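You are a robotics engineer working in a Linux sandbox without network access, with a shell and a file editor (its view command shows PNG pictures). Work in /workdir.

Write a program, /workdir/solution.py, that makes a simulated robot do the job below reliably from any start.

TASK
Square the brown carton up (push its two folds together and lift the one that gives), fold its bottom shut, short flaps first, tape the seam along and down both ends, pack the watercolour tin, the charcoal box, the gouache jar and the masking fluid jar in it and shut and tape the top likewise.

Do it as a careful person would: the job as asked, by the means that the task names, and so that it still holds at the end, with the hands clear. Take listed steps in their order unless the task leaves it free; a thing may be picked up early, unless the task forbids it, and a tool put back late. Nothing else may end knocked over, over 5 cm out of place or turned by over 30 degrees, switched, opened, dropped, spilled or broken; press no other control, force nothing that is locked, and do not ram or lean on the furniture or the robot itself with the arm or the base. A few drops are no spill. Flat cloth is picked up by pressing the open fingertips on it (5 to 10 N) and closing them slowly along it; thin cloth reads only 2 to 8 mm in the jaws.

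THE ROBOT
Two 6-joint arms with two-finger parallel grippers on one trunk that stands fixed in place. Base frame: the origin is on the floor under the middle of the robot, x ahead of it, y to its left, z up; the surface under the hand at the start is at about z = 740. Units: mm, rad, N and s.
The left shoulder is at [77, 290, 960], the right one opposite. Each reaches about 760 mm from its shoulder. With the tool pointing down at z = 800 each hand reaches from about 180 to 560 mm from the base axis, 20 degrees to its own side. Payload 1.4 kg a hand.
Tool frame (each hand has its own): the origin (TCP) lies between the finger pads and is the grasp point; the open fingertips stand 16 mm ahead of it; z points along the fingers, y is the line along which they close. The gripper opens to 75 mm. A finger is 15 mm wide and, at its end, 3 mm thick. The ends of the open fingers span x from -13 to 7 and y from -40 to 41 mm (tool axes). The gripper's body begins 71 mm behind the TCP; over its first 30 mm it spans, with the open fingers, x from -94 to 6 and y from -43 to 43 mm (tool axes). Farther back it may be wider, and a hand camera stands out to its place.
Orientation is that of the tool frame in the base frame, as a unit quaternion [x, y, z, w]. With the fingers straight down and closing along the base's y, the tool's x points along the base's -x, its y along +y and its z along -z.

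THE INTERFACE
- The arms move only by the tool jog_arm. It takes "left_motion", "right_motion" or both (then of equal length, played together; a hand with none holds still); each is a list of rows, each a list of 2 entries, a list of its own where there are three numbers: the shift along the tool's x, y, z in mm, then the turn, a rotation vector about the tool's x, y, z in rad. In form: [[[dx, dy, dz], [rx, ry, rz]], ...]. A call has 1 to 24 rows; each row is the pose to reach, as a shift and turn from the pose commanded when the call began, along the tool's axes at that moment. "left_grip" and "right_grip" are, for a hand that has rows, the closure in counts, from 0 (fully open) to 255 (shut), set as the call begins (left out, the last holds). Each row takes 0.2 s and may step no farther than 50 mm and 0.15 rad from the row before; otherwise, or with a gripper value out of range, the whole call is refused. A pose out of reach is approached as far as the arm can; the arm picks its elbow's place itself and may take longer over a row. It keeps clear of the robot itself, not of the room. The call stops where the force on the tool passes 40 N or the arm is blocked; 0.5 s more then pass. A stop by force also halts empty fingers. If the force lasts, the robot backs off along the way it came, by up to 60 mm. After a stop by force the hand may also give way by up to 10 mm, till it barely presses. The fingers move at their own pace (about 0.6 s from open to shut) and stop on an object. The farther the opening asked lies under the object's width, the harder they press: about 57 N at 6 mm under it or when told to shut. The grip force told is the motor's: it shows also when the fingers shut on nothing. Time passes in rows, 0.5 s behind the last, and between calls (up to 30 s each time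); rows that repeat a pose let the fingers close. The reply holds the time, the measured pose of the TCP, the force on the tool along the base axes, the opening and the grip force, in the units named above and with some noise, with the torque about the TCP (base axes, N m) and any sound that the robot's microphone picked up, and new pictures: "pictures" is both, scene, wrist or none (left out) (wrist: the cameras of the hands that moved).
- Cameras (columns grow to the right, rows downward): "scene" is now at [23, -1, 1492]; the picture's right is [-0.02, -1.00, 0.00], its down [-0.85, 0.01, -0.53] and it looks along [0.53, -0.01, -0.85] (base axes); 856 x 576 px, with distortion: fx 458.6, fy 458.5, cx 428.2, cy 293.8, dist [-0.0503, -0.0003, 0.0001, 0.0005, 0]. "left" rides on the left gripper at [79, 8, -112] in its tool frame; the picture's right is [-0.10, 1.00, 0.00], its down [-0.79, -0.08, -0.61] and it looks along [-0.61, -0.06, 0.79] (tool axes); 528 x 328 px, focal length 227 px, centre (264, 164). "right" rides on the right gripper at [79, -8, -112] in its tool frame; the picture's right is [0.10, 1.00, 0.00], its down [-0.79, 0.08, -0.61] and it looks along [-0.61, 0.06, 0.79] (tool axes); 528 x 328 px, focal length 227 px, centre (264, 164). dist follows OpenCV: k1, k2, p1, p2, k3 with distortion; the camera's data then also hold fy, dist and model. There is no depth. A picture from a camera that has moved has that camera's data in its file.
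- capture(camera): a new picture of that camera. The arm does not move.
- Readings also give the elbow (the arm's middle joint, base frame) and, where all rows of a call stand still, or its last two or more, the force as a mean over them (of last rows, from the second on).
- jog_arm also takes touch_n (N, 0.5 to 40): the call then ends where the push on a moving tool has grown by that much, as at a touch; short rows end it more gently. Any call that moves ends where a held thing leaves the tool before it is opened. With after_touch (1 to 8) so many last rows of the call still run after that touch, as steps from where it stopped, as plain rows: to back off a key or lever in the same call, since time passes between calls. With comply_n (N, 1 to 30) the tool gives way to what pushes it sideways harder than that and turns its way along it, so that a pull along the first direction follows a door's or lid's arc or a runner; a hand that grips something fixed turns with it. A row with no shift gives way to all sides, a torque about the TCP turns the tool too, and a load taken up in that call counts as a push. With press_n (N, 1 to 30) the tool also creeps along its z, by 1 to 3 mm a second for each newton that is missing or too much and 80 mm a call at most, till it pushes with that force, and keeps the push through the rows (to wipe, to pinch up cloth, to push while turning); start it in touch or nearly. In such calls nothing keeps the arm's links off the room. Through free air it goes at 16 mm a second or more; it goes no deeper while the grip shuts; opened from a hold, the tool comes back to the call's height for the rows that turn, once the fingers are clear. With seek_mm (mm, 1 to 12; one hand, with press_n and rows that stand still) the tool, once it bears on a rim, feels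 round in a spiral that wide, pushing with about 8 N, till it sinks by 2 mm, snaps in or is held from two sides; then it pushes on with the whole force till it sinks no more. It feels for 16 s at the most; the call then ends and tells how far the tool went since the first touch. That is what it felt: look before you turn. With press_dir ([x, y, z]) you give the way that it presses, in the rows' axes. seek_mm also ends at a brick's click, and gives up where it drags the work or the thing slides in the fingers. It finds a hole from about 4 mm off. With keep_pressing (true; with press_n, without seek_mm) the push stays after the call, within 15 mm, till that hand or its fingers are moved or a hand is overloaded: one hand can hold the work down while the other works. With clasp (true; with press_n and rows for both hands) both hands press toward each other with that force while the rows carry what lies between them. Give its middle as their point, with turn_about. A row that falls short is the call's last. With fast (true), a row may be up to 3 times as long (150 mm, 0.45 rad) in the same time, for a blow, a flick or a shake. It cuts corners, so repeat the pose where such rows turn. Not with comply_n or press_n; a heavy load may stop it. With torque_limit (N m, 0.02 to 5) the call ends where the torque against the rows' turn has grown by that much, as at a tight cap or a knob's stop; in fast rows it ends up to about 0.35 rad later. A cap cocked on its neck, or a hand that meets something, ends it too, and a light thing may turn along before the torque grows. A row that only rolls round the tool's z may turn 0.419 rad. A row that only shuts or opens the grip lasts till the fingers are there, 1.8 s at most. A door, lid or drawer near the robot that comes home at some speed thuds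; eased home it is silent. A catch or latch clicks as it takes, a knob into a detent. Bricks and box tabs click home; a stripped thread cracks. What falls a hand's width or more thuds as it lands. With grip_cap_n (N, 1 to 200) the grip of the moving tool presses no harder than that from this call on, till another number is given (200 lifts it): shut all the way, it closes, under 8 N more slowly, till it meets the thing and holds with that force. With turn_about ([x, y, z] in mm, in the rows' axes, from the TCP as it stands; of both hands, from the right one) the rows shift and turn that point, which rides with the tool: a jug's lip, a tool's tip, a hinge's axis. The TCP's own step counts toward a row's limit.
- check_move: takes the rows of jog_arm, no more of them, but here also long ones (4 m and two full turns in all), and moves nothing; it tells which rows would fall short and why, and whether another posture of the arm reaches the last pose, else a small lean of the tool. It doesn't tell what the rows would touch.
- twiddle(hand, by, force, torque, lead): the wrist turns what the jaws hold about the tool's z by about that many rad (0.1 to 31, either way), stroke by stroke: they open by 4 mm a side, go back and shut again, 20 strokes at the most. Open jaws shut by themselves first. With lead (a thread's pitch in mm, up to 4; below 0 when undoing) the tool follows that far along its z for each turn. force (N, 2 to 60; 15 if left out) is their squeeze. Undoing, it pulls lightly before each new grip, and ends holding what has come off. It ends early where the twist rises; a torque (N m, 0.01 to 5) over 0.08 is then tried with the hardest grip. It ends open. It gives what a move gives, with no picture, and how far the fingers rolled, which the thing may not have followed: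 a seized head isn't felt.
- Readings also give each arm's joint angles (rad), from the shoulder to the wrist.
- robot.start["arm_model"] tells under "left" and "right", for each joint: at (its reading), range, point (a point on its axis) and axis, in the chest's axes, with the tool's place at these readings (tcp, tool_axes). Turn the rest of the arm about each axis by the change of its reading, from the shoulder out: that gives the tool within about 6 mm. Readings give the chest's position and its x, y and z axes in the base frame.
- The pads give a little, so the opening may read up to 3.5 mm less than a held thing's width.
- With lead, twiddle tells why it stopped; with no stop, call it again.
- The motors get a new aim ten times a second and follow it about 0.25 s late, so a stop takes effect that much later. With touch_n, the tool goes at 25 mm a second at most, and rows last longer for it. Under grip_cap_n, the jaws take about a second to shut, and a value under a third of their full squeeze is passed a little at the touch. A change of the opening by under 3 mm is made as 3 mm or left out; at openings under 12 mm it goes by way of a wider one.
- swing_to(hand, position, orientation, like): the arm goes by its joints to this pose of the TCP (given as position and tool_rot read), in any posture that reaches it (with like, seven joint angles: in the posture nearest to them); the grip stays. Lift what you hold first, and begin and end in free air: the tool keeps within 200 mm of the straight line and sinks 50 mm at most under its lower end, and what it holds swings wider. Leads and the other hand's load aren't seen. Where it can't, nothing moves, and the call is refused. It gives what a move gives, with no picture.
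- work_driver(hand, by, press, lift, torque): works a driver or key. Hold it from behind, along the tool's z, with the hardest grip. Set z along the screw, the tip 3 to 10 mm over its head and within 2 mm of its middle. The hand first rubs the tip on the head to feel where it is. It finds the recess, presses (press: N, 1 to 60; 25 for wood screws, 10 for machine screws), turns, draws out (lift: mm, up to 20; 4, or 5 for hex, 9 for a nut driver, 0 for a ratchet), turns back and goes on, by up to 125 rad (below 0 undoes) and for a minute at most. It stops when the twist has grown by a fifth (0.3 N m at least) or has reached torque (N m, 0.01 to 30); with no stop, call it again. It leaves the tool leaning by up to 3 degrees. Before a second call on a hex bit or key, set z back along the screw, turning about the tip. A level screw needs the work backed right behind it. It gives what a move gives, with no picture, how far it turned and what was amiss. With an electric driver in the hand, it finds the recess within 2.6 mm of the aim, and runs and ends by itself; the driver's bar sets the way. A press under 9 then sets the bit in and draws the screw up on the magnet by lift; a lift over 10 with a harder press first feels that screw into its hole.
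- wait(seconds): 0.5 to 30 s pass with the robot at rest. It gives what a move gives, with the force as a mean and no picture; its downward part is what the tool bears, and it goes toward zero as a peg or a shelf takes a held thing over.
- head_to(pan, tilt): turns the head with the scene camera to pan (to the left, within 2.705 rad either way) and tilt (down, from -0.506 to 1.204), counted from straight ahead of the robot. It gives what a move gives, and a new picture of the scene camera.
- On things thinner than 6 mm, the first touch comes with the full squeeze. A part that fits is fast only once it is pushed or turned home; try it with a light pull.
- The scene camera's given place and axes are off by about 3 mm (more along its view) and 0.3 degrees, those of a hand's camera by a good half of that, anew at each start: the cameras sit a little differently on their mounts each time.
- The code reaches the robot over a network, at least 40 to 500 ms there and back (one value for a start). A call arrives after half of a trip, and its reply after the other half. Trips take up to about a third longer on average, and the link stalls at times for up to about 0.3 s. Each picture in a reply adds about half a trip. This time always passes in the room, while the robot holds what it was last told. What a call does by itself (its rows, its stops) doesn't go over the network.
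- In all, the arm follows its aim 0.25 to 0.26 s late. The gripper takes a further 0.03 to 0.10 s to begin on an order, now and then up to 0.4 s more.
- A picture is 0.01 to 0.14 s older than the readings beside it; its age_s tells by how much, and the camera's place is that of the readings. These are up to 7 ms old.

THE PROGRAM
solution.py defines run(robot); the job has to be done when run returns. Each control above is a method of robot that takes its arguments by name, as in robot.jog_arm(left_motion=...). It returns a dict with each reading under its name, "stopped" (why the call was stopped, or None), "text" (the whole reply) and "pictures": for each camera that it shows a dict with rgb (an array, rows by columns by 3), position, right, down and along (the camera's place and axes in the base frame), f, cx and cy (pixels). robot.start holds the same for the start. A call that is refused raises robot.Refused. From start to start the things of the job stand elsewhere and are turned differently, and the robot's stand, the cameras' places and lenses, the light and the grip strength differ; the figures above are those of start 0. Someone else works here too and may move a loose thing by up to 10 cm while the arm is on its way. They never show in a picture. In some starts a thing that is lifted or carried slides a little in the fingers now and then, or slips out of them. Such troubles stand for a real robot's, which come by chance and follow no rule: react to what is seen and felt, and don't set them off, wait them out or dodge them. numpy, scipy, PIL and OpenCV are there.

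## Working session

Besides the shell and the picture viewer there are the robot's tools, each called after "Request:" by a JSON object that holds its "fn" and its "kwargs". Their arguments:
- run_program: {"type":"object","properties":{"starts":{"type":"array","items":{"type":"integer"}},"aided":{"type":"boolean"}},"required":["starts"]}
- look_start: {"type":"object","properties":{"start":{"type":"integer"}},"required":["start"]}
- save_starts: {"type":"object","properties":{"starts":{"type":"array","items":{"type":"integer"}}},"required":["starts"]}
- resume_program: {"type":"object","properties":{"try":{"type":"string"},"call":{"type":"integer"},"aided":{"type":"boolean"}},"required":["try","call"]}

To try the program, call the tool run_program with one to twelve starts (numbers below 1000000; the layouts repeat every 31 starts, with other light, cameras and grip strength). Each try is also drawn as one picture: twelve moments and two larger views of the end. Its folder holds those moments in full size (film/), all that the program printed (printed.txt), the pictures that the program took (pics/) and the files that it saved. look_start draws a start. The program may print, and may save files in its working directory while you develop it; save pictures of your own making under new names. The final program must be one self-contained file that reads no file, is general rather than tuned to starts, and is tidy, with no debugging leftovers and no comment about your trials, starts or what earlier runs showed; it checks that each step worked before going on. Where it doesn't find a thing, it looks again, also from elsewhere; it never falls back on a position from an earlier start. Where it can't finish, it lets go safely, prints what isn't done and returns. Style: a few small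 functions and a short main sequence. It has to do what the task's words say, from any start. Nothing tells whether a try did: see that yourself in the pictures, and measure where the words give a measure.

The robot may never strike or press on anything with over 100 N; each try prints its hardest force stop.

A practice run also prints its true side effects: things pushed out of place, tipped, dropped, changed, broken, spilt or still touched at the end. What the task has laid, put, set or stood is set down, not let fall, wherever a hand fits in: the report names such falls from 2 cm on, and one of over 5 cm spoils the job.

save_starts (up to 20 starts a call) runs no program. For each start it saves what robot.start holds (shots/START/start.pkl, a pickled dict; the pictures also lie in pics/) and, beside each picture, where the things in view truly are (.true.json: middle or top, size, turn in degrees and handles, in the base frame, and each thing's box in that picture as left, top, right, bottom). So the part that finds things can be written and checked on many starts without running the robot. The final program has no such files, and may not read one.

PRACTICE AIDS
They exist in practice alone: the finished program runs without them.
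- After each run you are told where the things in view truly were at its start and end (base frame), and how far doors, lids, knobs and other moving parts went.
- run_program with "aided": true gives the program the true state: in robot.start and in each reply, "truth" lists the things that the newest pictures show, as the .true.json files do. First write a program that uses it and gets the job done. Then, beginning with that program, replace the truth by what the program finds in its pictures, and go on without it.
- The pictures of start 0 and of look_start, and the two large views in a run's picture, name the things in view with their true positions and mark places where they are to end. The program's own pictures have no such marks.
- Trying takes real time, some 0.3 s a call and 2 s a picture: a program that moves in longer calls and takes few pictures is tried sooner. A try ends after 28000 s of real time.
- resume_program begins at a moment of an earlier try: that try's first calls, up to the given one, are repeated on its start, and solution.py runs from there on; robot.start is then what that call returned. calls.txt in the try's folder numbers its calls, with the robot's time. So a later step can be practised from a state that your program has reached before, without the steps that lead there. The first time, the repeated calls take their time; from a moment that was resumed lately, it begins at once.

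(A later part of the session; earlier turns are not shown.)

```bash
cd /workdir; for r in 056 058 059 060 061; do echo == $r; grep -v "^ \[\|^\[\[" runs/${r}_*/printed.txt | cut -c1-150 | sed 's/b_f.*tilt//' | tail -n 26; done; cat dev/e34.py dev/e35.py
```

```text
== 056
     b_f:88 f_f:90 l_f:90 lw:89 r_f:90 [[417.0, -73.0, 906.0], -33.0] 90 []
near 167 roller [  -0. -135.  -43.] th 9 F [-0.1, -0.5, -6.0] FL [-4.2, 3.1, 17.7]     b_f:88 f_f:90 l_f:90 lw:89 r_f:90 [[417.0, -73.0, 906.0], -33.0
press 169 roller [   1. -118.  -47.] th 9 F [6.7, -2.9, -4.4] FL [-4.6, 3.4, 18.3]     b_f:88 f_f:90 l_f:90 lw:89 r_f:90 [[417.0, -73.0, 906.0], -33.0
up 170 roller [   2. -118.  -19.] th 9 F [5.3, -3.0, -5.5] FL [-5.1, 3.5, 18.5]     b_f:88 f_f:90 l_f:90 lw:89 r_f:90 [[417.0, -73.0, 906.0], -33.0] 9
up 171 roller [ -6. -48.  19.] th 20 F [0.8, 0.7, -3.7] FL [-3.4, 2.6, 17.2]     b_f:89 f_f:90 l_f:90 lw:89 r_f:90 [[417.0, -73.0, 906.0], -33.0] 90 [
corner 173 roller [-12. -57.  10.] th 7 F [1.4, -1.5, 3.5] FL [-3.2, 2.8, 16.2]     b_f:90 f_f:90 l_f:90 lw:89 r_f:90 [[416.0, -74.0, 906.0], -33.0] 9
top 174 roller [ -3. -45.  10.] th -2 F [2.0, 0.7, 3.8] FL [-3.5, 3.3, 16.5]     b_f:90 f_f:90 l_f:90 lw:89 r_f:90 [[416.0, -74.0, 906.0], -33.0] 90 [
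top 175 roller [-3. -5. 10.] th -8 F [1.5, 0.2, 3.7] FL [-3.9, 3.5, 17.6]     b_f:90 f_f:90 l_f:90 lw:89 r_f:90 [[416.0, -75.0, 906.0], -33.0] 90 ['ri
held #181 | l p 427,-8,923 off -2,0,-2 deg 1,0,0 F 0,2,14 w 0.0 | r p 424,-76,1116 off -5,0,-1 deg 1,1,1 F 2,-1,3 w 21.8
held 181 roller [-3. -5. 11.] th -8 F [1.6, -0.7, 3.3] FL [-0.3, 2.4, 14.1]     b_f:90 f_f:90 l_f:90 lw:89 r_f:90 [[417.0, -74.0, 906.0], -33.0] 90 []
20 182 roller [-3. 21. 12.] th -19 F [2.4, 0.2, 2.3] FL [-0.1, 0.9, 14.0]     b_f:90 f_f:90 l_f:90 lw:89 r_f:90 [[416.0, -74.0, 906.0], -33.0] 90 ['ri
50 183 roller [-3. 47. 13.] th -30 F [0.4, 0.8, 2.2] FL [0.2, 2.2, 14.6]     b_f:90 f_f:90 l_f:90 lw:89 r_f:90 [[416.0, -75.0, 906.0], -33.0] 90 ['rip
75 184 roller [-1. 71. 13.] th -42 F [0.3, 0.3, 2.2] FL [-0.7, 1.8, 14.1]     b_f:90 f_f:90 l_f:90 lw:89 r_f:90 [[416.0, -75.0, 906.0], -33.0] 90 ['ri
97 185 roller [-3. 90. 12.] th -53 F [1.5, 0.3, 2.0] FL [-0.1, 2.1, 14.1]     b_f:90 f_f:90 l_f:90 lw:89 r_f:90 [[416.0, -75.0, 906.0], -33.0] 90 ['ri
(108, 8) 186 roller [-7. 94. 12.] th -55 F [1.4, -1.3, 0.9] FL [0.3, 1.6, 14.8]     b_f:90 f_f:90 l_f:90 lw:89 r_f:90 [[416.0, -75.0, 906.0], -33.0] 9
(112, 0) 187 roller [-11.  89.  13.] th -56 F [0.1, 0.2, 1.2] FL [0.7, 1.1, 14.7]     b_f:90 f_f:90 l_f:90 lw:89 r_f:90 [[416.0, -75.0, 906.0], -33.0]
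(112, -10) 188 roller [-19.  78.  13.] th -59 F [0.5, 0.8, 1.2] FL [0.1, 1.6, 14.0]     b_f:90 f_f:90 l_f:90 lw:89 r_f:90 [[416.0, -75.0, 906.0], -33.
(112, -30) 189 roller [-18.  70.  11.] th -62 F [-1.1, 0.6, 4.5] FL [1.0, 1.0, 13.8]     b_f:90 f_f:90 l_f:90 lw:89 r_f:90 [[416.0, -75.0, 906.0], -33
(112, -50) 190 roller [-16.  64.   9.] th -64 F [-0.6, 0.4, 8.2] FL [-0.3, 1.5, 15.3]     b_f:90 f_f:90 l_f:90 lw:89 r_f:90 [[416.0, -75.0, 906.0], -3
(112, -75) 191 roller [-12.  61.   1.] th -67 F [-1.2, -0.4, 10.8] FL [0.2, 1.7, 13.6]     b_f:90 f_f:90 l_f:90 lw:89 r_f:90 [[416.0, -75.0, 906.0], -
(112, -75) 192 roller [-8. 49.  3.] th -58 F [-1.1, -0.3, 6.9] FL [-0.3, 1.8, 15.1]     b_f:90 f_f:90 l_f:90 lw:89 r_f:90 [[416.0, -75.0, 906.0], -33.
(112, -75) 193 roller [ 7. 42.  6.] th -47 F [0.0, 0.5, 6.1] FL [0.1, 2.6, 15.9]     b_f:90 f_f:90 l_f:90 lw:89 r_f:90 [[416.0, -75.0, 906.0], -33.0] 
(112, -75) 194 roller [28. 42. 11.] th -36 F [-0.9, -1.5, 4.0] FL [0.2, 2.0, 14.7]     b_f:90 f_f:90 l_f:90 lw:89 r_f:90 [[416.0, -75.0, 906.0], -33.0
(112, -75) 195 roller [40. 38. 14.] th -27 F [-1.5, -3.0, 5.4] FL [0.4, 2.8, 15.9]     b_f:90 f_f:90 l_f:90 lw:89 r_f:90 [[417.0, -74.0, 906.0], -33.0
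away 197 roller [  -6. -203.   70.] th 0 F [-3.2, -0.1, -6.4] FL [-0.4, 1.7, 14.5]     b_f:90 f_f:90 l_f:90 lw:89 r_f:90 [[417.0, -74.0, 906.0], -33.0
     b_f:90 f_f:90 l_f:90 lw:89 r_f:90 [[417.0, -74.0, 906.0], -33.0] 90 []
== 058
(50, 12) [-1. 53. 13.] [ 2. -1.  2.] rip, rip
(75, 12) [ 2. 75. 13.] [-1. -1.  1.] rip
(90, 12) [-1. 89. 12.] [-1. -1.  1.] rip
(94, 12) [-1. 93. 13.] [-2. -1. -2.] None
(98, 12) [-0. 97. 13.] [-2. -0. -1.] None
(102, 12) [  1. 112.  -1.] [-1. -1. -4.] None
(102, -1) [ -0. 110. -14.] [ 0.  1. -4.] None
(112, -3) [ -4. 113. -14.] [-2. -1. -5.] None
(112, -3) [ -6. 109. -14.] [-1.  0. -4.] None
(112, -10) [ -6. 109. -19.] [ 1.  3. -3.] None
(112, -20) [ -7. 109. -27.] [-0.  4. -2.] rip
(112, -30) [ -7. 108. -36.] [ 1.  3. -2.] None
(112, -45) [ -7. 109. -52.] [ 0.  4. -2.] None
(112, -60) [ -7. 109. -66.] [-1.  2. -1.] None
(112, -75) [ -7. 109. -82.] [ 0.  3. -2.] None
(135, -75) [ -1. 135. -81.] [-1. -1. -4.] None
== 059
(112, -77, -50) [ -5. 109. -79.] [ 2.  4. -5.] None
(112, -77, -45) [ -4. 108. -78.] [ 0.  3. -5.] None
(112, -77, -40) [  2. 112. -72.] [-1.  6. -3.] None
(112, -77, -35) [  8. 117. -68.] [-0.  5. -2.] None
(112, -77, -30) [ 14. 120. -61.] [-1.  7. -2.] None
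(112, -77, -25) [ 19. 122. -55.] [-2.  6. -1.] None
(112, -77, -20) [ 26. 120. -47.] [-1.  6. -2.] None
(112, -77, -15) [ 31. 119. -40.] [0. 5. 0.] None
(112, -77, -10) [ 38. 117. -35.] [-2.  7.  2.] None
(112, -77, -5) [ 40. 118. -32.] [-2.  7.  3.] None
(135, -75, -45) [ -7. 136. -87.] [-2. -3. -4.] None
(-50, 12, 0) [ -4. -42.  10.] [-0. -2.  2.] rip
(-75, 12, 0) [ -3. -60.  10.] [-1.  2. -2.] None
(-95, 12, 0) [ -2. -83.  10.] [-1.  2. -2.] rip
(-100, 25, 0) [ -6. -98.  14.] [ 3. -3. -3.] None
(-98, 12, 0) [ -5. -94.  10.] [ 1. -3.  2.] rip
(-75, 12, 0) [ -2. -76.  10.] [ 1. -2.  2.] rip
(-50, 12, 0) [ -3. -51.  11.] [ 1. -2.  2.] rip
== 060
(112, -62, -50) [ -2. 109. -65.] [ -2. 105. -34.] [ 0.  2. -6.] None
(112, -62, -45) [ -1. 109. -66.] [ -1. 103. -35.] [ 0.  2. -6.] None
(112, -62, -42) [ -2. 109. -66.] [ -2. 101. -36.] [-0.  3. -6.] None
(112, -62, -39) [  1. 109. -61.] [  1. 100. -31.] [ 0.  3. -4.] None
(112, -62, -36) [  5. 111. -58.] [  4. 100. -29.] [ 0.  5. -4.] None
(112, -62, -33) [  7. 113. -56.] [  6. 101. -28.] [-1.  4. -4.] None
(112, -62, -30) [ 10. 115. -52.] [ 10. 101. -25.] [ 0.  3. -4.] None
(112, -62, -27) [ 14. 116. -50.] [ 13. 100. -23.] [-1.  4. -2.] None
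(112, -62, -24) [ 15. 118. -48.] [ 14. 100. -22.] [-1.  5. -2.] None
(112, -62, -20) [ 19. 116. -42.] [ 17.  97. -18.] [-1.  5. -1.] None
(135, -60, -45) [ -4. 135. -71.] [ -3. 129. -41.] [-2. -1. -5.] None
(140, 50, -25) [ -3. 140.  40.] [ -3. 124.  67.] [-1. -0. -6.] None
(0, 80, 0) [-4.  2. 67.] [ -4. -25.  84.] [-1.  2. -6.] snap
(-100, 80, 0) [ -2. -97.  70.] [  -2. -123.   86.] [-1.  4. -6.] None
== 061
(122, -22, -56) [ -1. 122. -32.] [  0. 122.  -0.] [-2. -2. -4.] None
(122, -66, -45) [ -2. 123. -72.] [ -1. 116. -42.] [ 2.  1. -4.] None
(112, -64, -42) [ -8. 111. -74.] [ -7. 103. -44.] [ 1.  5. -3.] None
(112, -64, -39) [ -5. 116. -73.] [ -4. 106. -44.] [ 0.  3. -3.] None
(112, -64, -36) [ -1. 119. -72.] [ -0. 108. -43.] [-0.  6. -3.] None
(112, -64, -33) [  2. 122. -69.] [  2. 109. -40.] [-1.  5. -3.] None
(112, -64, -30) [  4. 124. -67.] [  4. 109. -39.] [-1.  6. -2.] None
(135, -60, -45) [ -4. 135. -72.] [ -3. 128. -42.] [-2. -2. -4.] None
(140, 20, -35) [ -2. 140.  13.] [ -1. 128.  41.] [-0.  1. -6.] None
(140, 50, -25) [ -5. 139.  41.] [ -4. 123.  68.] [-0.  1. -5.] None
(120, 60, -25) [ -5. 121.  50.] [ -4. 105.  76.] [-0.  1. -6.] None
(90, 70, -15) [-4. 91. 55.] [-3. 70. 78.] [-2. -0. -6.] None
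(60, 80, -10) [-4. 62. 66.] [-3. 39. 87.] [-2.  0. -6.] snap
(30, 80, 0) [-3. 31. 67.] [-3.  5. 84.] [-2.  1. -5.] None
(0, 80, 0) [-2.  2. 69.] [ -2. -24.  85.] [-2.  2. -7.] None
(-100, 80, 0) [ -2. -98.  70.] [  -2. -124.   86.] [-2.  4. -6.] None

def main(g):
    K=g.mem['K']; T=Tape(g,K); P,st,push=T.P,T.st,T.push
    def now(): return at(inv(K)@g.pose('right')@inv(T.H),ROL)
    def go(y,z,th,fy,fz,**kw):
        push(fy,fz); g.move(right=P(y,z,th),step=5,turn=.05,**kw); print((y,z,th),now().round(),(K[:3,:3].T@g.r['right_contact_force']).round(),g.r.get('heard'))
    for th in range(-50,0,5):
        go(112,-77,th,-3,0)
        if 'snap' in g.r.get('heard',''): break
    go(135,-75,-45,0,0); g.move(right=[P(140,50,-25),P(-100,80,0)],step=25,pictures='scene')
    # second pass over the gap
    g.move(right=P(-50,25,0)); go(-50,12,0,0,-4); go(-75,12,0,0,-4); go(-95,12,0,0,-3);  g.move(right=P(-100,80,0),step=25,pictures='scene')
    go(-100,25,0,0,0); go(-98,12,0,0,-4); go(-75,12,0,0,-4); go(-50,12,0,0,-4); push(0,0); g.move(right=P(-100,80,0),step=25,pictures='scene')

def main(g):
    K=g.mem['K']; T=Tape(g,K); P,st,push=T.P,T.st,T.push
    def now(): return at(inv(K)@g.pose('right')@inv(T.H),ROL)
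    def go(y,z,th,fy,fz,**kw):
        push(fy,fz); g.move(right=P(y,z,th,3),step=5,turn=.05,**kw); G=inv(K)@g.pose('right')@inv(T.H); print((y,z,th),now().round(),at(G,ROL+[-17,26,0]).round(),(K[:3,:3].T@g.r['right_contact_force']).round(),g.r.get('heard'))
    go(122,-22,-56,0,0); go(122,-66,-45,0,0)
    for th in (-42,-39,-36,-33,-30):
        go(112,-64,th,-2.5,-2)
        if 'snap' in g.r.get('heard',''): break
    go(135,-60,-45,0,0); go(140,20,-35,0,0); go(140,50,-25,0,0); go(120,60,-25,0,0); go(90,70,-15,0,0);  go(60,80,-10,0,0); go(30,80,0,0,0); go(0,80,0,0,0); go(-100,80,0,0,0,pictures='scene')
```

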